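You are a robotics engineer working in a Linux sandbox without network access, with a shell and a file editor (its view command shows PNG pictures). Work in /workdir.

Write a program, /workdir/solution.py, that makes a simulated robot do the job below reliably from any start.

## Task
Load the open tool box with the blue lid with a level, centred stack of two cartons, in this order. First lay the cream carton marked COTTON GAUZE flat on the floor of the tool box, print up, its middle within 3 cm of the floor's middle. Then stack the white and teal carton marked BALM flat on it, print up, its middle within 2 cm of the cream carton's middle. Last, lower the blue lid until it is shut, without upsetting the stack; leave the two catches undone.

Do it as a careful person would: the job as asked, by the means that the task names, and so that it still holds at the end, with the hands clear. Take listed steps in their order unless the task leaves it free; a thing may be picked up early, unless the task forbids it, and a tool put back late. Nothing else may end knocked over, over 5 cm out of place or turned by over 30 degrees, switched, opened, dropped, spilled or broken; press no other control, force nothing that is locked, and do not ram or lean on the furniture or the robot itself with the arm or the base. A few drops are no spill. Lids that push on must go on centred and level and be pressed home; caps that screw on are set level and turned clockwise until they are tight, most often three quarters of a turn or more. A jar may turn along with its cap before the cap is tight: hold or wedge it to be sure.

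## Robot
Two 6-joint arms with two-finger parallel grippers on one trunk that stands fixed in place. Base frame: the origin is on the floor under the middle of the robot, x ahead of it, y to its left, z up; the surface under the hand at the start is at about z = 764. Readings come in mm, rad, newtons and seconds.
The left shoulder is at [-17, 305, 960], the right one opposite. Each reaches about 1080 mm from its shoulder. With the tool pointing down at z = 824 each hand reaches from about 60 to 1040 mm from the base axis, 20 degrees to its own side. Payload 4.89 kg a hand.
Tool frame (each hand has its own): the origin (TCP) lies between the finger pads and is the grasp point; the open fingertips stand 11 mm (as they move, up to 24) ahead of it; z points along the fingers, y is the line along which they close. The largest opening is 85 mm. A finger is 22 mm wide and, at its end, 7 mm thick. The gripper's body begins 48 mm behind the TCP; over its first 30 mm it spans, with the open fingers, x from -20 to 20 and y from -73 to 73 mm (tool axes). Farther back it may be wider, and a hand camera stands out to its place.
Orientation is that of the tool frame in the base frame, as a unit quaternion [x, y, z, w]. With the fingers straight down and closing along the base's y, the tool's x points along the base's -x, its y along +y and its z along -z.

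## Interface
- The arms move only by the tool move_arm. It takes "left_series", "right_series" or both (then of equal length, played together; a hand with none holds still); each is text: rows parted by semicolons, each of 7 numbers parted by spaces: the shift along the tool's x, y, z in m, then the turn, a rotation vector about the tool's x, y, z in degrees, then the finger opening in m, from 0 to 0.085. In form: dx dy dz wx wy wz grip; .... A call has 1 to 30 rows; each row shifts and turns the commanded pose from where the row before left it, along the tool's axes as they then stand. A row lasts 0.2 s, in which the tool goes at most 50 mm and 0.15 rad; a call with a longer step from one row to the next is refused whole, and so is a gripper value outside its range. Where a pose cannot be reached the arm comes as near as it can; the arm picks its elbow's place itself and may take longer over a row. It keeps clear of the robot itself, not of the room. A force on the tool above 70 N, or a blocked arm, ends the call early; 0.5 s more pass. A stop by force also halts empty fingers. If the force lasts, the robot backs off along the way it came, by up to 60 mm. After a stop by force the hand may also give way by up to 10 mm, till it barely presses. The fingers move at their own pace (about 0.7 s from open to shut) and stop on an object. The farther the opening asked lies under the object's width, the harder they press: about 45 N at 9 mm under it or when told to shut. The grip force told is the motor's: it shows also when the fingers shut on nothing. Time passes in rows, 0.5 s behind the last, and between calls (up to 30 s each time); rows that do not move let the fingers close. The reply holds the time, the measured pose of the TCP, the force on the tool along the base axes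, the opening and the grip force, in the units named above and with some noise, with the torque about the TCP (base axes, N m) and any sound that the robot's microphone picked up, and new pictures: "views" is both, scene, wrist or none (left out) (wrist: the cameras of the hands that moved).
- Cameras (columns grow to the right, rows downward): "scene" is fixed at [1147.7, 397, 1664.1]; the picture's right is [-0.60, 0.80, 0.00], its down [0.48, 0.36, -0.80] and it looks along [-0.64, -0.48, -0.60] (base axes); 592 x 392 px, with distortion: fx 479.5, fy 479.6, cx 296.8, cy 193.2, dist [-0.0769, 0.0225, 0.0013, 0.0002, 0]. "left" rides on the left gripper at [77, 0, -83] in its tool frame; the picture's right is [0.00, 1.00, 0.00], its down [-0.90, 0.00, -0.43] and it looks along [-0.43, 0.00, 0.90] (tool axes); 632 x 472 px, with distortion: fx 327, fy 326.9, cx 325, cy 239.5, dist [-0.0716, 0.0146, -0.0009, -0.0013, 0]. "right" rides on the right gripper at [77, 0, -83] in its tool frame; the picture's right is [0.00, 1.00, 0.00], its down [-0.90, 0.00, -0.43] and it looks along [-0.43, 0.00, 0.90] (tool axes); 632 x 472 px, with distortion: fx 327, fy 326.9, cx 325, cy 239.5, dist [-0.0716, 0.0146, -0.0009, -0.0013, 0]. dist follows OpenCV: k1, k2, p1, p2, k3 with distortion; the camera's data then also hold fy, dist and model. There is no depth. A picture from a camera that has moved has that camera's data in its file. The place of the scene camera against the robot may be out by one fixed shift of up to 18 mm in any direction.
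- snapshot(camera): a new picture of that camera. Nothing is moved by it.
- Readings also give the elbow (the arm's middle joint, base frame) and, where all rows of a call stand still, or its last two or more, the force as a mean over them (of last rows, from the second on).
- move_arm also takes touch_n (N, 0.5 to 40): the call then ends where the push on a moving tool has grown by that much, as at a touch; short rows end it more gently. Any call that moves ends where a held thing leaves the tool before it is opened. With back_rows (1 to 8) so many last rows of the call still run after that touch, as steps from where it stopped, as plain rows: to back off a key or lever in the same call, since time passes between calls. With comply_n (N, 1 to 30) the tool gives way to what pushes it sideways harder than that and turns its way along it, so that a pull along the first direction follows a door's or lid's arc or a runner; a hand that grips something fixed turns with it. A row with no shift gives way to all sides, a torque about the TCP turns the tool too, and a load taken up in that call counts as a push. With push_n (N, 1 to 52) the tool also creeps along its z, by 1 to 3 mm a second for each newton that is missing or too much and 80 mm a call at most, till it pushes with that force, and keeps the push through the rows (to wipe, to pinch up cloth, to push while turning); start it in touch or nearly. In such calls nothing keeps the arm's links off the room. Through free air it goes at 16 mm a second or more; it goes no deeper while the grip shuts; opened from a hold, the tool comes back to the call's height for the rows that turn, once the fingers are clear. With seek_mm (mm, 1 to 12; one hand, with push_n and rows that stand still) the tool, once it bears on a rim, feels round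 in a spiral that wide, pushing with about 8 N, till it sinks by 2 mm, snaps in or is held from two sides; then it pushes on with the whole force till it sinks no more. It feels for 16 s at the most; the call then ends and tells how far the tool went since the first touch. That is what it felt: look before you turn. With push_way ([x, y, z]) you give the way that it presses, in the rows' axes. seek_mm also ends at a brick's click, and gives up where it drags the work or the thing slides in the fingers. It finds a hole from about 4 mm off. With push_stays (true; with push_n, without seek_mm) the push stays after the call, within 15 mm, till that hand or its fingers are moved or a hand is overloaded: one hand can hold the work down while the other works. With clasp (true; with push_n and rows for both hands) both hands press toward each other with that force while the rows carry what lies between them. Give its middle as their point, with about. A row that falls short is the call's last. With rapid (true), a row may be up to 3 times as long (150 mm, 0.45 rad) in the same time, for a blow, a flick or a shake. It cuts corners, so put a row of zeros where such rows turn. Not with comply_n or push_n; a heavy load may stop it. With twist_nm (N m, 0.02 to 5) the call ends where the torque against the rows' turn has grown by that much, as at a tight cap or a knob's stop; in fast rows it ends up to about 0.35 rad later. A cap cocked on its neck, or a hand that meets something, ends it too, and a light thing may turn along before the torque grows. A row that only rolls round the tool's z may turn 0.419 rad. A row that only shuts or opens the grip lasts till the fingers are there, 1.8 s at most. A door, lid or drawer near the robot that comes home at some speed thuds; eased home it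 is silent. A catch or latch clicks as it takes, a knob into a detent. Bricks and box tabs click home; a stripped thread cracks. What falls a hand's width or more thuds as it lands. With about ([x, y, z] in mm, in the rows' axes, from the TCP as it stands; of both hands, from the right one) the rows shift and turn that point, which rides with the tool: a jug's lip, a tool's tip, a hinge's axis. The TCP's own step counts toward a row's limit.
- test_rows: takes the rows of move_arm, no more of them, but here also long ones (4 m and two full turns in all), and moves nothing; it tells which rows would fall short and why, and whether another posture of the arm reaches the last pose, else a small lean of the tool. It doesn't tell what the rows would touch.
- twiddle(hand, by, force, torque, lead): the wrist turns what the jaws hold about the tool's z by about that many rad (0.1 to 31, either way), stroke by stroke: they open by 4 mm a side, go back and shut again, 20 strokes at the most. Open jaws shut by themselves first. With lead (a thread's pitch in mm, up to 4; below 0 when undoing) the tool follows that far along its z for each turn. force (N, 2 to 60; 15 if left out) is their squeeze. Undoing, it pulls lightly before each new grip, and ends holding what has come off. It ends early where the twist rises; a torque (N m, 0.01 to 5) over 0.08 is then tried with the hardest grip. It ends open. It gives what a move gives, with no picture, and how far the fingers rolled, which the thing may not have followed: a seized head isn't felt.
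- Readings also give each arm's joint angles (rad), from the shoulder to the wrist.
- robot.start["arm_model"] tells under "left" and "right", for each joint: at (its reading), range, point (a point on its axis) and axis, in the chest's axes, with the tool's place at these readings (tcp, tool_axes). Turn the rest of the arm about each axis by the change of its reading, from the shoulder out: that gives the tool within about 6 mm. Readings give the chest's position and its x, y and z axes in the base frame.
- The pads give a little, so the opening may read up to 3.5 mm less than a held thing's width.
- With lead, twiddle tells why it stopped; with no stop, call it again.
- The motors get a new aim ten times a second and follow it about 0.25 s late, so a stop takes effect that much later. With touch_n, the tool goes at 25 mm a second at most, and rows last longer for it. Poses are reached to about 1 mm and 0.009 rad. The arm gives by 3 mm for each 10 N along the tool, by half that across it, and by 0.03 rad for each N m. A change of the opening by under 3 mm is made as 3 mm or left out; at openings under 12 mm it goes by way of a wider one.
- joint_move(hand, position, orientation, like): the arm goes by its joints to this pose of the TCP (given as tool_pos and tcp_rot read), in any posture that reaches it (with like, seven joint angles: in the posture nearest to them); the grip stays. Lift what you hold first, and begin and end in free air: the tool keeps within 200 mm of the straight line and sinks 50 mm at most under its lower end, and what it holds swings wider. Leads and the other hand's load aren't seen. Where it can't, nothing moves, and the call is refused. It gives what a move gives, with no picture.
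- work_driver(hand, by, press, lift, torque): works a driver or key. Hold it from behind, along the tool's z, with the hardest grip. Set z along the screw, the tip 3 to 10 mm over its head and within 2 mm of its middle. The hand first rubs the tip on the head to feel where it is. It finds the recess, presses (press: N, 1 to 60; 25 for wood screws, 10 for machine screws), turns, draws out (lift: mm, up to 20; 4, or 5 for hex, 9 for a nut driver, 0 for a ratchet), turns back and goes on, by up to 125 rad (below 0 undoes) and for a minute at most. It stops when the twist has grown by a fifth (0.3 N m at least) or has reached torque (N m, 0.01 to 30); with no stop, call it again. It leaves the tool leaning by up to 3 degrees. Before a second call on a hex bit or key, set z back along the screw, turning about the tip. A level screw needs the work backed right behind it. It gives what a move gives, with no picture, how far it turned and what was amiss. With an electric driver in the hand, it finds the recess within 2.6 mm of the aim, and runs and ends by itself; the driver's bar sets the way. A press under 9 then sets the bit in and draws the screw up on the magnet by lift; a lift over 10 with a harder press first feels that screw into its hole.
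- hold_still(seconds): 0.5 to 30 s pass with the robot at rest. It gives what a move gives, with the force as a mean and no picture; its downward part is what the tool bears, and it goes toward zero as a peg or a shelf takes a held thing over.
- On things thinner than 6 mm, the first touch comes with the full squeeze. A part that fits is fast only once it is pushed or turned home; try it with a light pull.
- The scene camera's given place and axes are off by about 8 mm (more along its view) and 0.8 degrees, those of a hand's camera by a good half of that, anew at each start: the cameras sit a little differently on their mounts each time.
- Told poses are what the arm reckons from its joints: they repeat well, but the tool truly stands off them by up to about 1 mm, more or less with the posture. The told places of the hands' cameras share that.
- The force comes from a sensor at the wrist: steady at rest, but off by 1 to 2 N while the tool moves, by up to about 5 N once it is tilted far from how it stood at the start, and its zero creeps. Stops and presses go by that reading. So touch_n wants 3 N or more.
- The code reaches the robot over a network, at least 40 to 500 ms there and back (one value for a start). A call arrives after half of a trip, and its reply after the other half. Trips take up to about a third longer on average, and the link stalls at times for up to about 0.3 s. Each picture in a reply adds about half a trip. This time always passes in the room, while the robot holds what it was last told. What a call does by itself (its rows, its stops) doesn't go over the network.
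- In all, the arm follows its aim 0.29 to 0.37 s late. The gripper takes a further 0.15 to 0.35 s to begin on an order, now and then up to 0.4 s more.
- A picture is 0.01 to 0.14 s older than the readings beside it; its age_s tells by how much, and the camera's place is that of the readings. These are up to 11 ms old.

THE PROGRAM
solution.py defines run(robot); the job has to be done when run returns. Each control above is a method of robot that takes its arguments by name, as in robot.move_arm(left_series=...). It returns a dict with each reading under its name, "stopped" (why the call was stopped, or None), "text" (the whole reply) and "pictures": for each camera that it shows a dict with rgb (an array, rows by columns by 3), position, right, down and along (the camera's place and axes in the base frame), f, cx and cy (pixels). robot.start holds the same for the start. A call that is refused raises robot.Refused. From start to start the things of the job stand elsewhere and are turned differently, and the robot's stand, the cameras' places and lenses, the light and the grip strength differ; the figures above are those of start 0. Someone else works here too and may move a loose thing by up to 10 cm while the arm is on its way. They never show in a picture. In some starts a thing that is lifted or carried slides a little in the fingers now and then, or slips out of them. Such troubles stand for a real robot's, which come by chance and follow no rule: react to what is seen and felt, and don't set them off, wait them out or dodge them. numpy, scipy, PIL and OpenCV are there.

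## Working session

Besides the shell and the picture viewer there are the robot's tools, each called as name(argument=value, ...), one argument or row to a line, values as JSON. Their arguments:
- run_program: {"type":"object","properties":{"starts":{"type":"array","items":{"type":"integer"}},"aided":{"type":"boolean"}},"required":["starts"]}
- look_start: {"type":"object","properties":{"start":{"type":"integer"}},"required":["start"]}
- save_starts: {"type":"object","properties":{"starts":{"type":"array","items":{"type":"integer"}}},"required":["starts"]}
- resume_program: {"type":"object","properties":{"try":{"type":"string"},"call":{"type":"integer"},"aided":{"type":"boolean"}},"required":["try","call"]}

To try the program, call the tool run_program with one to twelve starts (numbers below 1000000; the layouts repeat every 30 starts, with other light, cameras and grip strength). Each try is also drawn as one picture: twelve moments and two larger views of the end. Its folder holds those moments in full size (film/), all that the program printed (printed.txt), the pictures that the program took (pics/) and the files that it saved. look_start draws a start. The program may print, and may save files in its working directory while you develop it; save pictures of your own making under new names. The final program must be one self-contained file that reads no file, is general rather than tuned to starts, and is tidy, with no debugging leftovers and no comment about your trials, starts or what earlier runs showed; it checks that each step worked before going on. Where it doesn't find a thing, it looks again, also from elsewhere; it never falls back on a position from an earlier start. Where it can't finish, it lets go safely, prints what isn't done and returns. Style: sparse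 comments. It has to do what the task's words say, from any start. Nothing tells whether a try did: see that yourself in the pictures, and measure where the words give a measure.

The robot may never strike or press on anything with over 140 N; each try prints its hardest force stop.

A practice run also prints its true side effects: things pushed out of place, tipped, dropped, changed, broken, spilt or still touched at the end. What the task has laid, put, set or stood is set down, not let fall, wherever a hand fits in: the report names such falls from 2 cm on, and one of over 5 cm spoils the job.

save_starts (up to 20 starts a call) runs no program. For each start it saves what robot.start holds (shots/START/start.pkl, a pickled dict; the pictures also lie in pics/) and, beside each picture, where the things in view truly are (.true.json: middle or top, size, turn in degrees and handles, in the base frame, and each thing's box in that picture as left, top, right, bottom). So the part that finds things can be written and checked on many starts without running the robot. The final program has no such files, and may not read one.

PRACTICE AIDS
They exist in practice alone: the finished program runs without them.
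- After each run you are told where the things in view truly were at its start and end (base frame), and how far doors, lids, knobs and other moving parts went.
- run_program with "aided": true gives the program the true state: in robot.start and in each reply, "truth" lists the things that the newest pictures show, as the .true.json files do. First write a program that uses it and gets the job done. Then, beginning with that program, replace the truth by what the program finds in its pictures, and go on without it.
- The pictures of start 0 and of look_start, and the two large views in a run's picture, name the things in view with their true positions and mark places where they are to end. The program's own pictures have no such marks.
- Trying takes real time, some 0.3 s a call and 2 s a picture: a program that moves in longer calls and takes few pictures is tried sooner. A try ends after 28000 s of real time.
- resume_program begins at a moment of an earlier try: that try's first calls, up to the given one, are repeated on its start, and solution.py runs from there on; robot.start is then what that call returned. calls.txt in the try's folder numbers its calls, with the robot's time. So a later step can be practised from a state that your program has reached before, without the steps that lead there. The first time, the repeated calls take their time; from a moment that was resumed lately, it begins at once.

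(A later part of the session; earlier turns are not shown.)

```bash
cd /workdir/dev; cat p5_job.py
```

```text
# ---------------------------------------------------------------- the job

SIDE = {"left": 1, "right": -1}
PARK = {hand: pointing_down((300, 560 * SIDE[hand], 1250)) for hand in HANDS}
SQUEEZE = 3.5


def survey_poses(hand):
    side = SIDE[hand]
    return [pointing_down((380, 170 * side, 1200), -60 * side), pointing_down((440, 20 * side, 1250), 0, 12),
            pointing_down((330, -20 * side, 1200), 50 * side)]


class Job:
    def __init__(self, robot):
        self.robot, self.world, self.hands = robot, World(), Hands(robot)
        self.eyes = Eyes(robot, self.world, self.hands)
        self.world.arms = {hand: Arm(robot.start, hand) for hand in HANDS}
        self.world.resting = {hand: self.hands.at(hand) for hand in HANDS}
        self.hand, self.carton = "left", GAUZE
        self.laid = set()
        self.blocked = {GAUZE: [], BALM: []}
        self.lid_tries = []
        self.shut = False

    def undone(self):
        steps = ["the %s is not in its place" % name for name in (GAUZE, BALM) if not self.in_place(name)]
        return steps + ["the lid is not shut"] * (not self.shut)

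    def in_place(self, name):
        if name not in self.laid or (name == BALM and not self.in_place(GAUZE)):
            return False
        T, goal = self.world.cartons[name], final_goals(self.world, name)[0][0]
        off = T[:3, 3] - goal[:3, 3]
        return np.hypot(*off[:2]) < {GAUZE: 13, BALM: 11}[name] and abs(off[2]) < 10 and tilt_of(T) < 8

    def do(self):
        self.survey()
        for _ in range(25):
            name = next((name for name in (GAUZE, BALM) if not self.in_place(name)), None)
            if name is None and self.shut:
                return
            try:
                if name is None:
                    self.shut_lid()
                else:
                    self.advance(name)
            except Upset as upset:
                print("Looking again:", upset)
                if name is None:
                    self.look_at_lid()
                else:
                    self.look_again(self.carton)
        raise Trouble("too many tries failed")

    # ------------------------------------------------------------ getting about and looking

    def go(self, hand, goal, opening=OPEN):
        """Bring a hand to a pose through free space, after parking the other one."""
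        if hand != self.hand:
            self.park()
            self.hand = hand
        widest = max(opening, self.hands.grip[hand])
        path = route(self.world, hand, self.hands.at(hand), goal, widest)
        if path is None:
            raise Upset("no clear route for the %s hand" % hand)
        stopped = self.hands.play(hand, path, opening)
        if stopped or apart(self.hands.at(hand), goal)[0] > 8:
            raise Upset("the %s hand didn't arrive (%s)" % (hand, stopped))

    def park(self):
        if apart(self.hands.at(self.hand), PARK[self.hand])[0] > 10:
            self.go(self.hand, PARK[self.hand])
        self.world.resting[self.hand] = PARK[self.hand]

    def views_from(self, hand, poses):
        views = []
        for T in poses:
            try:
                self.go(hand, T)
                views.append(self.eyes.view(hand))
            except Upset as upset:
                print("Leaving out a view:", upset)
        return views

    def views_of(self, point, distance, count=3):
        """Pictures of a place from several sides, by the working hand if it reaches there."""
        poses = {hand: look_poses(self.world, hand, point, distance, count) for hand in HANDS}
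        hand = max(HANDS, key=lambda hand: len(poses[hand]) + 1.5 * (hand == self.hand and len(poses[hand]) > 0))
        return self.views_from(hand, poses[hand]) or [self.eyes.view(self.hand)]

    def more_views(self, views):
        """The views at hand, then these with more and more from all over the table."""
        yield views
        for x, y in ((380, 100), (650, -100), (420, -180), (400, 380), (680, 200)):
            views = views[-6:] + self.views_of((x, y, TABLE), 430)
            yield views

    def survey(self):
        views, first = [], {hand: self.eyes.view(hand) for hand in HANDS}
        for hand in ("right", "left"):
            own = [first[hand]] + self.views_from(hand, survey_poses(hand))
            if not self.eyes.calibrate(hand, own):
                own += self.views_from(hand, look_poses(self.world, hand, (380, 150, TABLE), 430, 4))
                if not self.eyes.calibrate(hand, own):
                    raise Trouble("the %s hand's pictures of the table don't match each other" % hand)
            views += own
        self.locate(views, [BOX, GAUZE, BALM])
        self.eyes.map_table(views)

    def locate(self, views, missing):
        """Find things, the tool box first, with further views for what these don't show."""
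        for views in self.more_views(views):
            if BOX in missing and self.eyes.find_box(views):
                missing.remove(BOX)
            for name in [] if BOX in missing else list(missing):
                T = self.eyes.find_carton(name, views)
                if T is None and name in self.world.cartons:
                    T = self.eyes.find_leaning(name, views)
                if T is not None:
                    self.moved_to(name, T)
                    missing.remove(name)
            if not missing:
                return
        raise Trouble("couldn't find the " + " and the ".join(missing))

    def moved_to(self, name, T):
        if name in self.world.cartons and apart(self.world.cartons[name], T)[0] > 15:
            self.blocked[name] = []
            self.laid.discard(name)
        self.world.cartons[name] = T

    def look_again(self, name):
        """Find a carton anew from several sides, and check on the box and on the other carton if it is near."""
        views, other = self.views_of((*self.world.cartons[name][:2, 3], TABLE), 350), OTHER[name]
        self.locate(views, [name] if self.eyes.box_unmoved(views) else [BOX, name])
        if self.world.cartons_apart() < 200:
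            T = self.eyes.track_carton(other, views, self.world.cartons[other])
            if T is None:
                self.locate(views, [other])
            else:
                self.moved_to(other, T)

    def confirm(self, name, within):
        """Check with the working hand's camera that a carton is still about where it was."""
        old = self.world.cartons[name]
        T = self.eyes.track_carton(name, [self.eyes.view(self.hand)], old)
        if T is None or apart(old, T)[0] > within or apart(old, T)[1] > within:
            raise Upset("the %s isn't where it was" % name)
        self.world.cartons[name] = T

    # ------------------------------------------------------------ cartons

    def advance(self, name):
        """Do the next thing that brings a carton nearer to its place."""
        world = self.world
        if world.lid < 70:
            raise Trouble("the lid is down already")
        on_top = world.cartons_apart() < 90 and world.cartons[BALM][2, 3] > world.cartons[GAUZE][2, 3] + 12
        if name == GAUZE and (on_top or world.in_box(world.cartons[BALM])):
            name = BALM
        elif self.transfer(name, final_goals(world, name), final=True):
            return
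        face = top_face(world.cartons[name])
        if face != "print" and self.transfer(name, table_goals(world, name, next_face(face))):
            return
        if not (self.shift(name) or (world.cartons_apart() < 200 and self.shift(OTHER[name]))):
            raise Trouble("no way to take the " + name)

    def shift(self, name):
        """Slide or carry a carton to where there is more room; False if there is no way to."""
        carton = self.world.cartons[name]
        goals = table_goals(self.world, name, [top_face(carton)])
        if self.world.in_box(carton):
            return self.transfer(name, goals) or self.slide(name)
        return self.slide(name) or self.transfer(name, goals)

    def transfer(self, name, goals, final=False):
        """Take a carton to one of the goals; False if there is no way to."""
        world, hands = self.world, self.hands
        plan = next(transfers(world, name, goals, self.blocked[name]), None)
        if plan is None:
            return False
        hand, grasp, goal = plan
        self.take_up(name)
        lift = self.grip(name, hand, grasp)
        opening = release_opening(grasp_width(name, grasp))
        try:
            leave = way_out(world, hand, goal @ grasp, name, opening, apply(inv(grasp), carton_points(name)))[1]
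            self.carry(name, grasp, lift[-1], leave[-1])
            self.set_down(name, grasp, goal, leave[-1], final)
        finally:
            if hands.holds(hand):
                self.put_back(name, grasp, lift)
        if final:
            self.laid.add(name)
        self.look_again(name)
        return True

    def take_up(self, name):
        self.carton = name
        self.laid.discard(name)

    def put_back(self, name, grasp, lift):
        """Set a held carton down where it was taken, or else on whatever is below it."""
        hands, hand = self.hands, self.hand
        path = carry_route(self.world, hand, hands.at(hand), lift[-1], name, grasp)
        back = path is not None and not hands.play(hand, path, step=25)
        self.check_hold(name, grasp, None)
        above = hands.at(hand)
        hands.feel(hand, shifted(lift[0], -6 * UP) if back else shifted(above, UP * (TABLE - above[2, 3])), 4)
        self.world.cartons[name] = hands.at(hand) @ inv(grasp)
        self.release(release_opening(grasp_width(name, grasp)), above)

    def grip(self, name, hand, grasp):
        """Close the fingers on a carton; returns the path by which to lift it."""
        world, hands = self.world, self.hands
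        width = grasp_width(name, grasp)
        args = (name, release_opening(width), apply(inv(grasp), carton_points(name)))
        self.go(hand, way_out(world, hand, world.cartons[name] @ grasp, *args)[1][-1], args[1])
        self.confirm(name, 12)
        room, lift = way_out(world, hand, world.cartons[name] @ grasp, *args)
        if room < 1:
            self.blocked[name].append(world.cartons[name] @ grasp)
            raise Upset("no room for the fingers at the " + name)
        hands.play(hand, [lift[-1]])
        try:
            if hands.feel(hand, lift[0], 5) > 4:
                raise Upset("the hand met something on its way to the " + name)
            self.confirm(name, 6)
            hands.set_grip(hand, width - SQUEEZE)
            if not hands.holds(hand) or hands.opening(hand) > width + 3:
                raise Upset("the fingers closed to %.0f mm at the %s" % (hands.opening(hand), name))
        except Upset:
            self.blocked[name].append(lift[0])
            self.release(args[1], lift[-1])
            raise
        return lift

    def check_hold(self, name, grasp, stopped):
        at = self.hands.at(self.hand)
        if not self.hands.holds(self.hand):
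            self.world.cartons[name] = resting_pose(name, "print", (at @ inv(grasp))[:2, 3], 0, TABLE)
            self.blocked[name] = []
            clear = shifted(at, UP * max(0, TABLE + RIM + 90 - at[2, 3]))
            self.release(release_opening(grasp_width(name, grasp)), clear)
            raise Upset("the %s slipped out of the fingers" % name)
        if stopped:
            raise Upset("the arm was stopped with the %s (%s)" % (name, stopped))

    def carry(self, name, grasp, first, goal):
        path = carry_route(self.world, self.hand, first, goal, name, grasp)
        if path is None:
            raise Upset("no clear route for the " + name)
        self.check_hold(name, grasp, self.hands.play(self.hand, [first, *path], step=25))

    def set_down(self, name, grasp, goal, above, final):
        """See how the carton sits in the hand, lower it till it touches, and let go."""
        world, hands, hand = self.world, self.hands, self.hand
        view = self.eyes.view(hand)
        held = self.eyes.track_carton(name, [view], hands.at(hand) @ inv(grasp), held=True)
        if held is None:
            raise Upset("the %s doesn't sit in the hand as it should" % name)
        world.cartons[name] = held
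        if final and not self.eyes.box_unmoved([view]):
            raise Upset("the tool box isn't where it was")
        tool = goal @ inv(held) @ hands.at(hand)
        opening = release_opening(grasp_width(name, grasp))
        if apart(tool, goal @ grasp)[1] < 3 or world.room(hand, tool[None], opening, name)[0] < LEAST_ROOM:
            tool = shifted(goal @ grasp, goal[:3, 3] - (goal @ grasp @ inv(hands.at(hand)) @ held)[:3, 3])
        near = shifted(tool, 30 * unit(above[:3, 3] - (goal @ grasp)[:3, 3]))
        left = hands.feel(hand, near, 5, 8)
        if left < 4:
            left = hands.feel(hand, shifted(tool, 8 * UP), 4, 3)
        if left < 2:
            hands.play(hand, [shifted(tool, -12 * UP)], step=2, touch_n=4)
        self.check_hold(name, grasp, None)
        if hands.at(hand)[2, 3] - tool[2, 3] > 25:
            hands.play(hand, [above], step=15)
            raise Upset("the %s met something above its place" % name)
        world.cartons[name] = goal
        self.release(opening, above)

    def release(self, opening, above):
        self.hands.set_grip(self.hand, opening)
        if self.hands.feel(self.hand, above, 8, 10) > 10:
            raise Upset("the hand met something on its way up")

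    def slide(self, name):
        """Drag a carton by its top to where it is easier to take; False if there is no way to."""
        world, hands = self.world, self.hands
        plan = next(slides(world, name, self.blocked[name]), None)
        if plan is None:
            return False
        hand, tool, shift = plan
        self.take_up(name)
        back = pose((0, 0, -50))
        self.go(hand, tool @ back, PRESS_OPENING)
        self.confirm(name, 12)
        left = hands.feel(hand, tool @ pose((0, 0, 14)), 3, 3)
        if 3 < left < 28:
            at = hands.at(hand)
            hands.play(hand, [at] * 3 + [shifted(at, shift)], step=5, push_n=4, push_way=list(-at[2, :3]))
            world.cartons[name] = shifted(world.cartons[name], (*(hands.at(hand) - at)[:2, 3], 0))
            self.blocked[name] = []
        self.release(PRESS_OPENING, hands.at(hand) @ back)
        self.look_again(name)
        return True

    # ------------------------------------------------------------ lid

    def look_at_lid(self):
        middle = apply(lid_pose(self.world.box, self.world.lid / 2), BAR[None])[0]
        if not any(self.eyes.find_lid(self.views_of(middle, distance, 2)) for distance in (260, 340)):
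            self.locate(self.views_of(middle, 430), [BOX])
        self.shut = self.world.lid < 3

    def shut_lid(self):
        world, hands = self.world, self.hands
        plans = lid_plans(world, self.lid_tries)
        if not plans or len(self.lid_tries) >= 5:
            raise Trouble("found no way to lower the lid, which stands at %.0f degrees" % world.lid)
        hand, kind, grip = plans[0]
        self.lid_tries.append(kind)

        def tool(angle):
            return lid_pose(world.box, angle) @ grip(angle)[0]

        def back(angle):
            return pose((0, 0, -max(10, stand_off(world, hand, tool(angle), grip(angle)[1], angle)[0])))

        first, opening = world.lid, grip(world.lid)[1]
        self.go(hand, tool(first) @ back(first), opening)
        if not self.eyes.box_unmoved([self.eyes.view(hand)]):
            raise Upset("the lid isn't where it was")
        near = tool(first) @ back(first)
        hands.play(hand, [near])
        try:
            if hands.feel(hand, tool(first), 4, 3) > 5:
                raise Upset("the hand met the lid too early")
            if kind == "bar":
                hands.set_grip(hand, 18)
                if not hands.holds(hand) or hands.opening(hand) > 28:
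                    raise Upset("the fingers closed to %.0f mm at the lid's handle" % hands.opening(hand))
        except Upset:
            self.release(opening, near)
            raise
        angles = np.concatenate([np.arange(first, 8, -2.0), np.arange(min(first, 8), -1.6, -0.5)])
        for force in (15, 25, 38):
            openings = None if kind == "bar" else [grip(a)[1] for a in angles]
            stopped = hands.play(hand, [tool(a) for a in angles], openings, touch_n=force)
            reached = min(angles, key=lambda a: apart(tool(a), hands.at(hand))[0])
            angles = angles[angles <= reached]
            if not stopped or reached < 1 or (kind == "bar" and not hands.holds(hand)):
                break
        world.lid = max(reached, 0)
        self.release(grip(world.lid)[1], hands.at(hand) @ back(world.lid))
        self.look_at_lid()


def run(robot):
    job = Job(robot)
    try:
        job.do()
    except (Trouble, robot.Refused) as trouble:
        print("Giving up:", trouble)
    try:
        job.park()
    except (Trouble, robot.Refused) as trouble:
        print("The hand stays where it is:", trouble)
    print("Not done: " + "; ".join(job.undone()) if job.undone() else "Done.")
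```

```bash
cd /workdir/dev; cat p2_plan.py
```

```text
# ---------------------------------------------------------------- planning

LEAST_ROOM, STEEPEST, PRESS_OPENING = 4.0, 118.0, 20.0


def carton_points(name):
    """Points on a carton's edges, in its frame: x along the print, z out of it."""
    grid = [p for p in itertools.product((-1, -0.5, 0, 0.5, 1), (-1, 0, 1), (-1, 1)) if abs(p[0]) == 1 or p[1]]
    return np.array(grid) * SIZE[name] / 2


@functools.lru_cache(None)
def carton_grasps(name, across):
    """Tool poses in the carton's frame that close along one of its axes, the pads well on its faces."""
    size, axes, grasps = SIZE[name], np.eye(3), []
    other = 3 - across
    reach, half = size[0] / 2 - 26, size[other] / 2
    throat = np.array([(x, 0, -26) for x in range(-12, 13, 6)])  # deeper in, the fingers' links are in the way
    for angle, offset, flip in itertools.product(np.radians(range(0, 360, 15)), np.linspace(-reach, reach, 7), (1, -1)):
        sin, cos = np.sin(angle), np.cos(angle).round(6)
        level = 6 - half + fingertip(size[across]) * abs(cos) + 11 * abs(sin)
        T = pose(offset * axes[0] + np.sign(cos) * level * axes[other])
        y, z = flip * axes[across], -sin * axes[0] - cos * axes[other]
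        T[:3, :3] = np.column_stack([np.cross(y, z), y, z])
        while box_distance(apply(T, throat), 0, size / 2).min() < 0:
            T = shifted(T, -z)
        if box_distance(T[:3, 3], 0, size / 2) < -6:
            grasps.append(T)
    return np.array(grasps)


def grasp_width(name, grasp):
    return SIZE[name][np.argmax(np.abs(grasp[:3, 1]))]


def release_opening(width):
    return min(OPEN, width + 16)


def swollen(name, grasp):
    """Points round a held carton in the tool frame, with room for it to slide down or sag."""
    points = apply(inv(grasp), carton_points(name) * (1 + 24 / SIZE[name]))
    return np.concatenate([points, points + (0, 0, 15)])


def sweep(arm, A, B):
    """Straight path on which the last joint turns evenly, so that it stays in its range."""
    rolls = arm.solve(np.array([A, B]))[0][:, 5]
    axis = np.cross(A[:3, 2], B[:3, 2])
    swing = np.degrees(np.arctan2(np.linalg.norm(axis), A[:3, 2] @ B[:3, 2]))
    axis = axis / max(np.linalg.norm(axis), 1e-9)
    n = 1 + int(max(apart(A, B)[0] / 25, swing / 6, abs(rolls[1] - rolls[0]) / 0.12))
    t = np.arange(1, n + 1) / n
    path = np.tile(A, (n, 1, 1))
    path[:, :3, :3] = Rotation.from_rotvec(np.outer(t, axis * swing), degrees=True).as_matrix() @ A[:3, :3]
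    path[:, :3, 3] += np.outer(t, B[:3, 3] - A[:3, 3])
    return arm.with_roll(path, rolls[0] + t * (rolls[1] - rolls[0]))


def route(world, hand, A, B, opening=OPEN, target=None, load=None):
    """A clear path from A to B that stays above low clutter, or None."""
    arm, args = world.arms[hand], (opening, target, load)
    ends = world.room(hand, np.array([A, B]), *args)
    if not np.isfinite(ends[1]):
        return None
    lowest = min(A[2, 3], B[2, 3], TABLE + 150) - 1
    roll = arm.solve(np.array([A, B]))[0][:, 5].mean()
    rng = np.random.default_rng(0)

    def detours(T):
        found = [shifted(T, UP * h) for h in (40, 80, 130, 190, 260)]
        for _ in range(40):
            V = shifted(T, -T[:3, 2] * rng.uniform(0, 60) + rng.uniform((-170, -170, 0), (60, 170, 280)))
            if rng.random() < 0.4:
                V = arm.with_roll(pointing_down(V[:3, 3], 0, rng.uniform(0, 25))[None], roll)[0]
            found.append(V)
        return found

    def leg(P, Q, margin, widening):
        path = sweep(arm, P, Q)
        if path[:, 2, 3].min() < lowest or np.abs(np.diff(arm.solve(np.array([P, *path]))[0], axis=0)).max() > 0.6:
            return None
        gone, left = (np.linalg.norm(path[:, :3, 3] - T[:3, 3], axis=1) for T in (A, B))
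        wanted = np.minimum(margin, ends[1] - 1 + widening * left)
        wanted = np.minimum(wanted, np.where(gone < 60, ends[0] - 1, np.inf))
        wanted = np.minimum(wanted, max(ends[0], 0) - 1 + 0.15 * gone)
        return path if np.all(world.room(hand, path, *args) >= wanted) else None

    nothing = np.zeros((0, 4, 4))
    for care in ((20, 0.15), (9, 0)):
        direct = leg(A, B, *care)
        if direct is not None:
            return direct
        firsts = [(V, path) for V in detours(A) for path in [leg(A, V, *care)] if path is not None]
        lasts = [(V, path) for V in detours(B) for path in [leg(V, B, *care)] if path is not None]
        pairs = itertools.product([(A, nothing)] + firsts, [(B, nothing)] + lasts)
        pairs = sorted(pairs, key=lambda p: len(p[0][1]) + len(p[1][1]) + apart(p[0][0], p[1][0])[0] / 25)
        for (P, first), (Q, last) in pairs[:200]:
            middle = leg(P, Q, *care)
            if middle is not None:
                return np.concatenate([first, middle, last])
    return None


def look_poses(world, hand, point, distance, count):
    """Reachable poses that point at a place from different sides."""
    poses = np.array([pointing_down(point, yaw, tilt) @ pose((0, 0, -distance))
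                      for tilt in (0, 12, 24, 40) for yaw in range(0, 360, 30)])
    poses = poses[world.room(hand, poses) >= 15]
    cameras = apply(poses, CAMERA[None])[:, 0]
    chosen, spread = [], np.full(len(poses), 250.0)
    while len(poses) and len(chosen) < count and spread.max() > 60:
        k = np.argmax(spread - 3 * np.abs(165 - tilt_of(poses)) - 0.1 * cameras[:, 0])
        chosen.append(poses[k])
        spread = np.minimum(spread, np.linalg.norm(cameras - cameras[k], axis=1))
        spread[spread <= 60] = -np.inf
    return sorted(chosen, key=lambda T: world.arms[hand].solve(T[None])[0][0, 5])


def way_out(world, hand, T, name, opening, load=None):
    """The roomiest short path away from a carton, straight up or back along the fingers: (room, path)."""
    back, best = -T[:3, 2], (-np.inf, None)
    rise = max(85, TABLE + RIM + 80 - T[2, 3]) if world.in_box(T) else 85
    for way in [UP] if back[2] > 0.99 else [UP, unit(UP + back), back]:
        path = np.array([shifted(T, way * rise / way[2] * k / 6) for k in range(7)])
        room = world.path_room(hand, path, opening, name)
        if load is not None and room > best[0] + 1:
            gaps = world.room(hand, path, opening, name, load)
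            room = min(room, gaps[1:].min() + max(6 - gaps[0], 0))  # it may go on touching what it lies against
        if room > best[0] + 1:
            best = (room, path)
    return best


def carry_route(world, hand, A, B, name, grasp):
    """Path for a held carton, rising clear of everything first where there is room for that."""
    args = (grasp_width(name, grasp), name, swollen(name, grasp))
    climb = line(A, shifted(A, UP * max(B[2, 3] - A[2, 3], 0)))
    if world.path_room(hand, climb, *args) >= LEAST_ROOM:
        rest = route(world, hand, climb[-1], B, *args)
        if rest is not None:
            return np.concatenate([climb, rest])
    return route(world, hand, A, B, *args)


def awkwardness(world, tools, opening, room):
    """Cost of tool poses at a carton: for leaning, for little room and for clutter near by."""
    tilt = 180 - tilt_of(tools)
    tight = np.where(room >= LEAST_ROOM, 30 / np.maximum(room, 1), 12 - np.maximum(room, -500) / 3)
    risk = 0 if world.in_box(tools[0]) else 6 * world.clutter_risk(tools, opening)
    return 0.05 * tilt + 0.001 * tilt ** 2 + tight + risk


def picks(world, name, blocked):
    """For each hand and closing axis: hand, opening, grasps, their room and their cost.

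    Grasps near the tool poses in blocked count as having no room.
    """
    carton = world.cartons[name]
    for across, hand in itertools.product((1, 2), HANDS):
        if abs(carton[2, across]) < 0.65:
            grasps = carton_grasps(name, across)
            grasps = grasps[tilt_of(carton @ grasps) > STEEPEST]
            tools, opening = carton @ grasps, release_opening(SIZE[name][across])
            room = world.room(hand, tools, opening, name)
            for T in blocked:
                near = np.linalg.norm(tools[:, :3, 3] - T[:3, 3], axis=1) < 20
                room[near & (tools[:, :3, 2] @ T[:3, 2] > 0.93)] = -20
            yield hand, opening, grasps, room, awkwardness(world, tools, opening, room) + 0.2 * np.abs(grasps[:, 0, 3])


def transfers(world, name, goals, blocked):
    """Ways to take a carton to one of the goals (pose, cost), best first: (hand, grasp, goal)."""
    found = []
    for hand, opening, grasps, room, effort in picks(world, name, blocked):
        for goal, cost in goals:
            usable = np.flatnonzero((room >= LEAST_ROOM) & (tilt_of(goal @ grasps) > STEEPEST))
            if len(usable):
                tools = goal @ grasps[usable]
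                there = world.room(hand, tools, opening, name)
                total = effort[usable] + cost + awkwardness(world, tools, opening, there)
                found += [(t, hand, grasps[k], goal) for t, k, r in zip(total, usable, there) if r >= LEAST_ROOM]
    for _, hand, grasp, goal in sorted(found, key=lambda f: f[0])[:100]:
        args = (name, release_opening(grasp_width(name, grasp)), apply(inv(grasp), carton_points(name)))
        room, lift = way_out(world, hand, world.cartons[name] @ grasp, *args)
        if room < LEAST_ROOM:
            continue
        room, leave = way_out(world, hand, goal @ grasp, *args)
        if room >= LEAST_ROOM and carry_route(world, hand, lift[-1], leave[-1], name, grasp) is not None:
            yield hand, grasp, goal


def final_goals(world, name):
    if name == BALM:
        under = world.cartons[GAUZE]
        xyz = (*under[:2, 3], TABLE + FLOOR + SIZE[GAUZE][2] + SIZE[BALM][2] / 2)
        return [(pose(xyz, (0, 0, yaw_of(under) + turn)), turn % 180 / 4) for turn in (0, 90, 180, 270)]
    return [(world.box @ pose((0, -aside, FLOOR + SIZE[GAUZE][2] / 2), (0, 0, turn)), aside / 2 + turn % 180 / 30)
            for turn in (0, 90, 180, 270) for aside in (0, 8)]


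def next_face(face):
    """Resting faces that are one quarter turn nearer to print up."""
    return ["print"] if face in ("print", "end", "other end") else ["end", "other end"]


def table_goals(world, name, faces):
    """Poses (pose, cost) at the roomiest bare places of the table, with one of the faces up."""
    points = map_points(TABLE + 20).reshape(1, -1, 3)
    local = np.abs(apply(inv(world.box), points) - (0, 25, 0))
    clear = (world.carton_distance(points, name) > 20) & np.any(local[..., :2] > (230, 200), axis=-1)
    free = world.bare & clear.reshape(MAP_CELLS)
    space = cv2.distanceTransform(free.astype(np.uint8), cv2.DIST_L2, 3).ravel() * MAP_STEP
    points = points[0]
    score = np.minimum(space, 120) - 0.08 * np.linalg.norm(points - world.cartons[name][:3, 3], axis=1)
    score[(space < 60) | (points[:, 0] > 650)] = -np.inf
    goals = []
    for rank in range(3):
        best = points[np.argmax(score)]
        if np.isfinite(score.max()):
            goals += [(resting_pose(name, face, best[:2], yaw, TABLE), 2 * rank)
                      for face in faces for yaw in range(0, 360, 45)]
        score[np.linalg.norm(points - best, axis=1) < 90] = -np.inf
    return goals


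def presses(world, name):
    """Tool poses with the fingertips on the middle of a carton's top."""
    carton = world.cartons[name]
    axis = np.argmax(np.abs(carton[2, :3]))
    top = carton[:3, 3] + carton[:3, axis] * np.sign(carton[2, axis]) * SIZE[name][axis] / 2
    fingers = hand_spheres(PRESS_OPENING)[0]
    for tilt, yaw in itertools.product((0, 20, -20, 35, -35, 50), range(0, 360, 30)):
        T = pointing_down((0, 0, 0), yaw, tilt)
        tips = apply(T, fingers[:, :3]) - np.outer(fingers[:, 3], UP)
        yield shifted(T, top - tips[tips[:, 2] < tips[:, 2].min() + 0.1].mean(axis=0))


def slides(world, name, blocked):
    """Ways to drag a carton by its top to where it is easier to take: (hand, tool pose, shift)."""
    carton, found = world.cartons[name], []
    points = apply(carton, carton_points(name))

    def cost_at(shift):
        world.cartons[name] = shifted(carton, shift)
        cost = min(pick[4].min() for pick in picks(world, name, blocked))
        world.cartons[name] = carton
        return cost

    now = cost_at(0)
    for length, angle in itertools.product((25, 50, 85, 130), np.radians(range(0, 360, 30))):
        shift = length * np.array([np.cos(angle), np.sin(angle), 0])
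        swept = points + np.linspace(0, 1, 14)[:, None, None] * shift
        gap = np.minimum(world.tub_distance(swept), world.carton_distance(swept, name)).min(axis=1)
        bare = 1 if world.in_box(carton) else world.over_bare(swept[-1]).mean()
        if gap.min() >= min(gap[0], 8) - 2 and bare > 0.6:
            cost = cost_at(shift)
            if cost < now - 1.5:
                found.append((cost + 0.02 * length + 20 * (1 - bare), shift))
    tools = np.array(list(presses(world, name)))
    for _, shift in sorted(found, key=lambda f: f[0])[:12]:
        options = []
        for hand in HANDS:
            stations = [shifted(tools, part * shift) @ pose((0, 0, -back))
                        for part in (0, 0.5, 1) for back in (0, 25, 50)]
            room = np.min([world.room(hand, T, PRESS_OPENING, name) for T in stations], axis=0)
            cost = awkwardness(world, tools, PRESS_OPENING, room)
            options += [(cost[k], hand, tools[k]) for k in np.flatnonzero(room >= LEAST_ROOM)]
        for _, hand, tool in sorted(options, key=lambda o: o[0])[:3]:
            yield hand, tool, shift


def bar_grip(lean, side, flip):
    """Tool pose in the lid's frame on the carry handle, the fingertips 2 mm off the lid."""
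    T = pose(turn=(lean, 0, 0)) @ pointing_down((0, 0, 0), 0, -side) @ pose(turn=(0, 0, flip))
    fingers = hand_spheres(22)[0]
    spare = BAR[2] + (apply(T, fingers[:, :3])[:, 2] - fingers[:, 3]).min() - LID_TOP - 2
    return shifted(T, BAR - spare / T[2, 2] * T[:3, 2])


def fork_grip(angle, first, lean, sides, flip):
    """Tool pose in the lid's frame, and opening, with the open jaws astride its front edge.

    High up the outer finger pushes; lower down the lip rests on the inner one, which ends as
    a ramp whose tip reaches under the lip but stays outside the box's wall.
    """
    slope = np.interp(angle, (8, 55, 70, max(first, 71)), (40, 0, 0, lean))
    side = np.interp(angle, (10, first), sides)
    along = np.interp(angle, (10, 50), (0, -np.clip(side, -35, 35)))
    _, deep, thick = apply(pose(turn=(min(slope, 0), 0, 0)), np.array([[0, 9, LID_TOP - LIP[2]]]))[0]
    play = np.interp(angle, (min(70, first - 10), first), (0, 10))
    opening = np.interp(angle, (30, 55), (OPEN, thick + 7 + 1.2 * play))
    depth = np.interp(angle, (1.5, 4, 8, 45, 70), (3.8, 9, 16, 20, deep + 14))
    sin, cos, tip = np.sin(np.radians(side)), np.cos(np.radians(side)), fingertip(opening)
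    along += 11 * cos * np.clip(side / 15, -1, 1)
    tcp = (along - tip * sin, depth - tip * cos - 11 * abs(sin), opening / 2 - play)
    T = pose(LIP, (-slope, 0, 0)) @ pose(tcp, (0, 0, -side)) @ pose(turn=(-90, 0, 0)) @ pose(turn=(0, 0, flip))
    return T, opening


def stand_off(world, hand, T, opening, angle):
    """How far the hand can back away from the lid along its fingers, and the room there."""
    lengths = (50, 35, 20, 10)
    room = world.room(hand, np.array([T @ pose((0, 0, -d)) for d in lengths]), opening, "lid", None, [angle] * 4)
    return next(((d, r) for d, r in zip(lengths, room) if r >= LEAST_ROOM), (0, 0))


def lid_grips(first):
    """Ways to take a lid that stands at an angle: cost, kind, and grip and opening by angle."""
    for lean, side, flip in itertools.product((0, 8, 15, 18, 22), (0, 15, -15, 30, -30, 42, -42), (0, 180)):
        yield 12 + 0.4 * lean + 0.06 * abs(side), "bar", lambda a, T=bar_grip(lean, side, flip): (T, 50.0)
    if first > 66:
        for lean, end, start, flip in itertools.product((0, -15, -26), (0, 20, -20), (0, 22, -22, 42, -42), (0, 180)):
            grip = functools.partial(fork_grip, first=first, lean=lean, sides=(end, start), flip=flip)
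            yield -0.1 * lean + 0.06 * abs(start) + 0.15 * abs(end), "fork", grip


def lid_plans(world, tries):
    """Ways to lower the lid, best first: (hand, kind, grip); kinds tried before cost more."""
    angles, found = np.linspace(world.lid, 0, 22), []
    lids = np.array([lid_pose(world.box, a) for a in angles])
    for cost, kind, grip in lid_grips(world.lid):
        tools, openings = zip(*[grip(a) for a in angles])
        path = lids @ np.array(tools)
        for hand in HANDS:
            room = min(world.path_room(hand, path[part], max(openings[part]), "lid", None, angles[part])
                       for part in (slice(0, 11), slice(10, None)))
            if room >= LEAST_ROOM:
                before, near = stand_off(world, hand, path[0], openings[0], angles[0])
                after, far = stand_off(world, hand, path[-1], openings[-1], angles[-1])
                if before >= 20 and after:
                    total = cost + 12 * tries.count(kind) + 80 / min(room, near, far, 12) + 200 / before + 40 / after
                    found.append((total, hand, kind, grip))
    return [f[1:] for f in sorted(found, key=lambda f: f[0])]
```

```bash
cd /workdir/dev; cat p1_geom.py p4_move.py
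```

```text
"""Stack two cartons in the tool box and lower its lid. Lengths are mm in the base frame."""
import functools
import itertools

import cv2
import numpy as np
from scipy.optimize import least_squares
from scipy.spatial.transform import Rotation

HANDS = ("left", "right")
TABLE = 764.0
UP = np.array([0.0, 0.0, 1.0])
OPEN = 85.0
CAMERA = np.array([77.0, 0.0, -83.0])

# Tool box frame: origin under the floor's middle, x along the hinge, y toward it.
FLOOR, RIM, LID_TOP, LID_OPEN = 4.0, 124.0, 179.0, 105.0
HINGE = np.array([0.0, 106.0, RIM])
BAR = np.array([0.0, 0.0, 192.0])
LIP = np.array([0.0, -109.0, 125.0])

# Grid on which the table is mapped.
MAP_CORNER, MAP_STEP, MAP_CELLS = np.array([150.0, -550.0]), 2.0, (450, 600)

BOX, GAUZE, BALM = "tool box", "gauze carton", "balm carton"
OTHER = {GAUZE: BALM, BALM: GAUZE}
SIZE = {GAUZE: np.array([130.0, 72.0, 45.0]), BALM: np.array([115.0, 62.0, 40.0])}

# How dark the print is at least; then a band along the face that it covers and two that stay blank.
INK = {GAUZE: (0.05, ((1, 7), (12, 18), (-10, -4))), BALM: (0.25, ((-27, -17), (22, 27), (2, 4)))}

# The turn that brings each face of a carton to the top.
FACES = {"print": (0, 0, 0), "back": (180, 0, 0), "side": (90, 0, 0), "other side": (-90, 0, 0),
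         "end": (0, 90, 0), "other end": (0, -90, 0)}


class Trouble(Exception):
    """The job can't be finished; the message says what was seen or felt."""


class Upset(Trouble):
    """A step failed, but may work after a fresh look."""


def unit(v):
    return v / np.linalg.norm(v, axis=-1, keepdims=True)


def dot(a, b):
    return np.einsum("...i,...i->...", a, b)


def pose(xyz=(0, 0, 0), turn=(0, 0, 0)):
    """4x4 pose from a position and a rotation vector in degrees."""
    T = np.eye(4)
    T[:3, :3] = Rotation.from_rotvec(np.array(turn, float), degrees=True).as_matrix()
    T[:3, 3] = xyz
    return T


def inv(T):
    return np.linalg.inv(T)


def apply(T, points):
    return points @ np.swapaxes(T[..., :3, :3], -1, -2) + T[..., None, :3, 3]


def shifted(T, by):
    T = np.array(T)
    T[..., :3, 3] += by
    return T


def rotvec(T):
    return Rotation.from_matrix(T[..., :3, :3]).as_rotvec(degrees=True)


def apart(A, B):
    """Distance and angle between two poses."""
    return np.linalg.norm(A[:3, 3] - B[:3, 3]), np.linalg.norm(rotvec(inv(A) @ B))


def line(A, B, step=20.0, turn=6.0):
    """Poses after A up to B along a straight line."""
    dist, angle = apart(A, B)
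    n = max(1, int(np.ceil(max(dist / step, angle / turn))))
    w, d = rotvec(inv(A) @ B), B[:3, 3] - A[:3, 3]
    return np.array([shifted(A @ pose(turn=w * k / n), d * k / n) for k in range(1, n + 1)])


def tilt_of(T):
    """Angle between a pose's z and the vertical."""
    return np.degrees(np.arccos(np.clip(T[..., 2, 2], -1, 1)))


def yaw_of(T):
    return np.degrees(np.arctan2(T[1, 0], T[0, 0]))


def lid_pose(box, angle):
    """Pose of the lid, whose frame is the box's when it is shut."""
    return box @ pose(HINGE, (-angle, 0, 0)) @ pose(-HINGE)


def pointing_down(xyz, yaw=0.0, tilt=0.0):
    """Tool pose; at yaw 0 the camera is on the robot's side, and tilt > 0 points away from it."""
    return pose(xyz, (0, 0, yaw)) @ pose(turn=(0, 180 - tilt, 0))


def resting_pose(name, face, xy, yaw, support):
    turned = pose(turn=FACES[face])
    return pose((*xy, support + np.abs(turned[2, :3]) @ SIZE[name] / 2), (0, 0, yaw)) @ turned


def top_face(T):
    return max(FACES, key=lambda face: pose(turn=FACES[face])[2, :3] @ T[2, :3])


def map_points(z, step=MAP_STEP):
    """The table's grid at a height; rows go along x and columns along y."""
    ticks = [low + np.arange(0, n * MAP_STEP, step) for low, n in zip(MAP_CORNER, MAP_CELLS)]
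    x, y = np.meshgrid(*ticks, indexing="ij")
    return np.dstack([x, y, np.full_like(x, z)])


def fingertip(opening):
    """How far the fingertips stand ahead of the TCP."""
    return np.sqrt(57.5 ** 2 - (opening / 2 - 5.5) ** 2) - 33.0


def box_distance(points, middle, half):
    d = np.abs(points - middle) - half
    return np.linalg.norm(np.maximum(d, 0), axis=-1) + np.minimum(d.max(axis=-1), 0)


def segment_distance(points, a, b):
    a, ab = a[:, None], (b - a)[:, None]
    t = np.clip(dot(points - a, ab) / dot(ab, ab), 0, 1)
    return np.linalg.norm(points - a - t[..., None] * ab, axis=-1)


# ---------------------------------------------------------------- arms and free space

def hand_spheres(opening):
    """Rows of x, y, z, radius in the tool frame: (fingers, rest of the hand)."""
    y, tip = opening / 2, fingertip(opening)
    knuckle = (54 + opening * 0.095, -62 - opening ** 2 / 314)
    fingers, body = [], []
    for s in (-1, 1):
        fingers += [(x, s * (y + 3.7), tip - 3.5, 3.7) for x in (-7.5, 0, 7.5)]
        fingers += [(x, s * (y + 6.3), tip - z, 6.3) for x in (-5, 5) for z in (12, 22, 32)]
        for x in (-6, 6):
            body += [(x, s * (y + 14), tip - 45, 11), (x, s * (y + 25), tip - 52, 11),
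                     (x, s * knuckle[0], knuckle[1], 11),
                     (x, s * (y + 25 + knuckle[0]) / 2, (tip - 52 + knuckle[1]) / 2, 11)]
        body += [(0, s * 18, -68, 22), (0, s * 22, -88, 22), (-50, s * 11, -85, 9), (-50, s * 11, -118, 9)]
    body += [(0, 0, -68, 22), (0, 0, -116, 42), (0, 0, -145, 43), (80, 0, -97, 27), (50, 0, -112, 12)]
    return np.array(fingers, float), np.array(body, float)


class Arm:
    """Closed-form kinematics of one arm, elbow up and wrist unflipped."""
    UPPER, FORE, OFFSET, WRIST, TOOL = 425.0, 392.0, 134.0, 100.0, 242.0

    def __init__(self, start, name):
        model = start["arm_model"][name]
        self.name, self.side = name, 1.0 if name == "left" else -1.0
        self.base = np.array(model["point"][0]) + start["chest position"]
        self.limits = np.delete(np.array(model["range"]), 2, axis=0)

    def solve(self, T):
        """Joint angles, roughly how many mm each pose is within easy reach, and points and axes along the arm."""
        x, z = T[:, :3, 0], T[:, :3, 2]
        wrist = T[:, :3, 3] - self.TOOL * z
        r = wrist - self.base
        flat = np.maximum(np.hypot(r[:, 0], r[:, 1]), self.OFFSET)
        heading = np.arctan2(r[:, 1], r[:, 0]) + self.side * np.arcsin(self.OFFSET / flat)
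        ahead = np.stack([np.cos(heading), np.sin(heading), 0 * heading], axis=1)
        out = self.side * np.cross(UP, ahead)
        bend = np.arccos(np.clip(-dot(z, out), -1, 1))
        pitch = np.arctan2(-dot(z, ahead), -z[:, 2])
        link = ahead * np.cos(pitch)[:, None] - UP * np.sin(pitch)[:, None]
        u, v = dot(r - self.WRIST * link, ahead), (r - self.WRIST * link)[:, 2]
        c = (u * u + v * v - self.UPPER ** 2 - self.FORE ** 2) / (2 * self.UPPER * self.FORE)
        elbow = np.arccos(np.clip(c, -1, 1))
        lift = np.arctan2(u, v) - np.arctan2(self.FORE * np.sin(elbow), self.UPPER + self.FORE * np.cos(elbow))
        roll = np.arctan2(self.side * dot(np.cross(link, x), z), -dot(link, x))
        q = np.stack([-self.side * heading, lift, elbow, lift + elbow - pitch, bend, roll], axis=1)
        spare = np.minimum(q - self.limits[:, 0], self.limits[:, 1] - q).min(axis=1)
        slack = np.minimum.reduce([200 * (spare - 0.08), 200 * (np.sin(bend) - 0.33), flat - 226,
                                   self.UPPER + self.FORE - 5 - np.hypot(u, v)])
        knee = self.base + self.UPPER * (ahead * np.sin(lift)[:, None] + UP * np.cos(lift)[:, None])
        return q, slack, (knee, wrist, link, out)

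    def links(self, T, points):
        """Capsules (end, end, radius): shoulder, upper arm, elbow, forearm and three at the wrist."""
        knee, wrist, link, out = points
        base, z, first = self.base + 0 * out, T[:, :3, 2], wrist - self.WRIST * link
        return [(base, base - 158 * out, 62), (base - 138 * out, knee - 138 * out, 52),
                (knee + 0 * out, knee - 147 * out, 57), (knee - 7 * out, first + 127 * out, 40),
                (first + 147 * out, first, 42), (first, wrist, 42), (wrist - 20 * z, wrist + 70 * z, 42)]

    def with_roll(self, T, roll):
        """The poses turned about the tool's z so that the last joint reads roll."""
        change = -self.side * np.degrees(roll - self.solve(T)[0][:, 5])
        return np.array([t @ pose(turn=(0, 0, c)) for t, c in zip(T, change)])


def beads(capsules, counts):
    """Spheres along capsules: centres (pose, sphere, 3) and radii."""
    centres = [a[:, None] + np.linspace(0, 1, n)[:, None] * (b - a)[:, None] for (a, b, _), n in zip(capsules, counts)]
    return np.concatenate(centres, axis=1), np.repeat([c[2] for c in capsules], counts).astype(float)


class World:
    """What is known of the things, and how much room a pose leaves around them."""
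    ARM_MARGIN, CLUTTER, WALL, ROOMY = 10.0, 45.0, 770.0, 25.0

    def __init__(self):
        self.box, self.lid = None, LID_OPEN
        self.cartons = {}
        self.resting = {}
        self.arms = {}
        self.bare = np.zeros(MAP_CELLS, bool)

    def over_bare(self, points):
        """Which points lie over table that was seen to be bare."""
        cells = np.clip(((points[..., :2] - MAP_CORNER) / MAP_STEP).round().astype(int), 0, np.subtract(MAP_CELLS, 1))
        return self.bare[cells[..., 0], cells[..., 1]]

    def clutter_risk(self, tools, opening):
        """For each tool pose, how much of the hand is low over places not known to be bare."""
        spheres = np.concatenate(hand_spheres(opening + 6))
        points = apply(tools, spheres[:, :3])
        low = points[..., 2] - spheres[:, 3] < TABLE + 55
        return (low & ~self.over_bare(points)).sum(axis=1) / 20

    def cartons_apart(self):
        return np.hypot(*(self.cartons[GAUZE] - self.cartons[BALM])[:2, 3])

    def in_box(self, T):
        return bool(np.all(np.abs((inv(self.box) @ T)[:3, 3]) < (195, 95, RIM)))

    def tub_distance(self, points):
        p = apply(inv(self.box), points)
        wall = np.abs(box_distance(p[..., :2], 0, np.array([184, 86.5])) - 10) - 5
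        above = p[..., 2] - RIM
        tub = np.hypot(np.maximum(wall, 0), np.maximum(above, 0)) + np.minimum(np.maximum(wall, above), 0)
        p[..., 0] = np.abs(p[..., 0])
        return np.minimum(tub, box_distance(p, (112, -128, 96), (20, 28, 22)))

    def lid_distance(self, points, angles=None, bar=True):
        angles = [self.lid] if angles is None else angles
        p = apply(inv(np.array([lid_pose(self.box, a) for a in angles])), points)
        d = box_distance(p, (0, -1, (RIM + LID_TOP) / 2), (200, 103, (LID_TOP - RIM) / 2))
        return np.minimum(d, box_distance(p, (0, 0, 188), (80, 11, 10))) if bar else d

    def carton_distance(self, points, skip):
        d = np.full(points.shape[:-1], np.inf)
        for name, T in self.cartons.items():
            if name != skip:
                d = np.minimum(d, box_distance(apply(inv(T), points), 0, SIZE[name] / 2))
        return d

    def room(self, hand, T, opening=OPEN, target=None, load=None, lid_angles=None):
        """Least gap for each tool pose, at most ROOMY, and -inf where it is out of reach.

        The fingers may touch target: a carton or "lid". load holds points of a held thing.
        """
        arm = self.arms[hand]
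        _, slack, points = arm.solve(T)
        ok, result = slack > 0, np.full(len(T), -np.inf)
        if not ok.any():
            return result
        T, points = T[ok], [p[ok] for p in points]
        angles = None if lid_angles is None else np.asarray(lid_angles)[ok]
        links = arm.links(T, points)
        centres, radii = beads(links[1:], (5, 3, 11, 4, 2, 3))
        fingers, body = hand_spheres(opening)
        groups = [("arm", centres, radii + self.ARM_MARGIN), ("body", apply(T, body[:, :3]), body[:, 3]),
                  ("fingers", apply(T, fingers[:, :3]), fingers[:, 3])]
        if load is not None:
            groups.append(("load", apply(T, load), np.zeros(len(load))))
        idle = "right" if hand == "left" else "left"
        at = self.resting[idle][None]
        others = self.arms[idle].links(at, self.arms[idle].solve(at)[2])
        others.append((at[:, :3, 3] - 100 * at[:, :3, 2], at[:, :3, 3] - 60 * at[:, :3, 2], 100))
        least = np.minimum(slack[ok], self.ROOMY)
        wall = self.WALL if self.box is None else max(self.WALL, abs(self.box[1, 3]) + 650)
        for part, p, r in groups:
            gaps = [box_distance(p, (14, 0, 740), (140, 552, 58)) - 5, wall - np.abs(p[..., 1]),
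                    np.hypot(p[..., 0] + 80, p[..., 1]) - 50,
                    self.carton_distance(p, target if part in ("fingers", "load") or load is not None else None)]
            gaps += [segment_distance(p, a, b) - radius - 25 for a, b, radius in others]
            if part == "arm":
                gaps.append(p[..., 2] - TABLE - self.CLUTTER)
                if self.box is not None:  # tall things may stand unseen beyond the box
                    gaps.append(np.maximum(self.box[0, 3] + 135 - p[..., 0], p[..., 2] - TABLE - 300))
            else:
                gaps += [segment_distance(p, a, b) - radius - 12 for a, b, radius in links[:4]]
                height = p[..., 2] - TABLE
                gaps.append({"body": height - 12, "fingers": 4 * height - 3 * r, "load": height + self.ROOMY}[part])
            if self.box is not None and not (part == "fingers" and target == "lid"):
                gaps += [self.tub_distance(p), self.lid_distance(p, angles, bar=target != "lid" or part == "arm")]
            least = np.minimum(least, (np.minimum.reduce(gaps) - r).min(axis=1))
        result[ok] = least
        return result

    def path_room(self, hand, path, *args, **kwargs):
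        """Least gap along a path, -inf if a joint would have to jump."""
        q, slack, _ = self.arms[hand].solve(path)
        if slack.min() <= 0 or (len(q) > 1 and np.abs(np.diff(q, axis=0)).max() > 0.6):
            return -np.inf
        return self.room(hand, path, *args, **kwargs).min()


# ---------------------------------------------------------------- moving

class Hands:
    """Plays paths on the robot and keeps the latest readings."""

    def __init__(self, robot):
        self.robot = robot
        self.grip = {hand: OPEN for hand in HANDS}
        self.reply = robot.start

    def at(self, hand):
        turn = Rotation.from_quat(self.reply[hand + "_tcp_rot"]).as_rotvec(degrees=True)
        return pose(self.reply[hand + "_tool_pos"], turn)

    def opening(self, hand):
        return self.reply[hand + "_opening"]

    def holds(self, hand):
        """Whether something keeps the fingers from the opening asked."""
        return self.opening(hand) > self.grip[hand] + 1.3 and self.reply[hand + "_gripper_force"] > 1.5

    def send(self, hand, rows, **guard):
        series = "; ".join(" ".join("%.6f" % v for v in row) for row in rows)
        self.reply = self.robot.move_arm(**{hand + "_series": series}, views="none", **guard)
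        return self.reply["stopped"]

    def play(self, hand, path, grips=None, step=30.0, **guard):
        """Follow poses, with an opening for each; returns why the arm was stopped, or None."""
        rows, at = [], self.at(hand)
        for T, grip in zip(path, np.broadcast_to(self.grip[hand] if grips is None else grips, len(path))):
            for to in line(at, T, step, 7.5):
                change = inv(at) @ to
                rows.append([*change[:3, 3] / 1000, *rotvec(change), grip / 1000])
                at = to
        rows.append([0] * 6 + rows[-1][6:])
        for part in np.array_split(rows, (len(rows) + 29) // 30):
            self.grip[hand] = part[-1, 6] * 1000
            if self.send(hand, part, **guard):
                return self.reply["stopped"]
        return None

    def feel(self, hand, goal, force, step=5.0):
        """Go straight toward a pose till something is met twice; returns the distance left."""
        for _ in range(2):
            if not self.play(hand, [goal], step=step, touch_n=force):
                break
        return apart(self.at(hand), goal)[0]

    def set_grip(self, hand, opening):
        if abs(opening - self.grip[hand]) > 0.5:
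            self.grip[hand] = opening
            self.send(hand, [[0] * 6 + [opening / 1000]] * 4)
```

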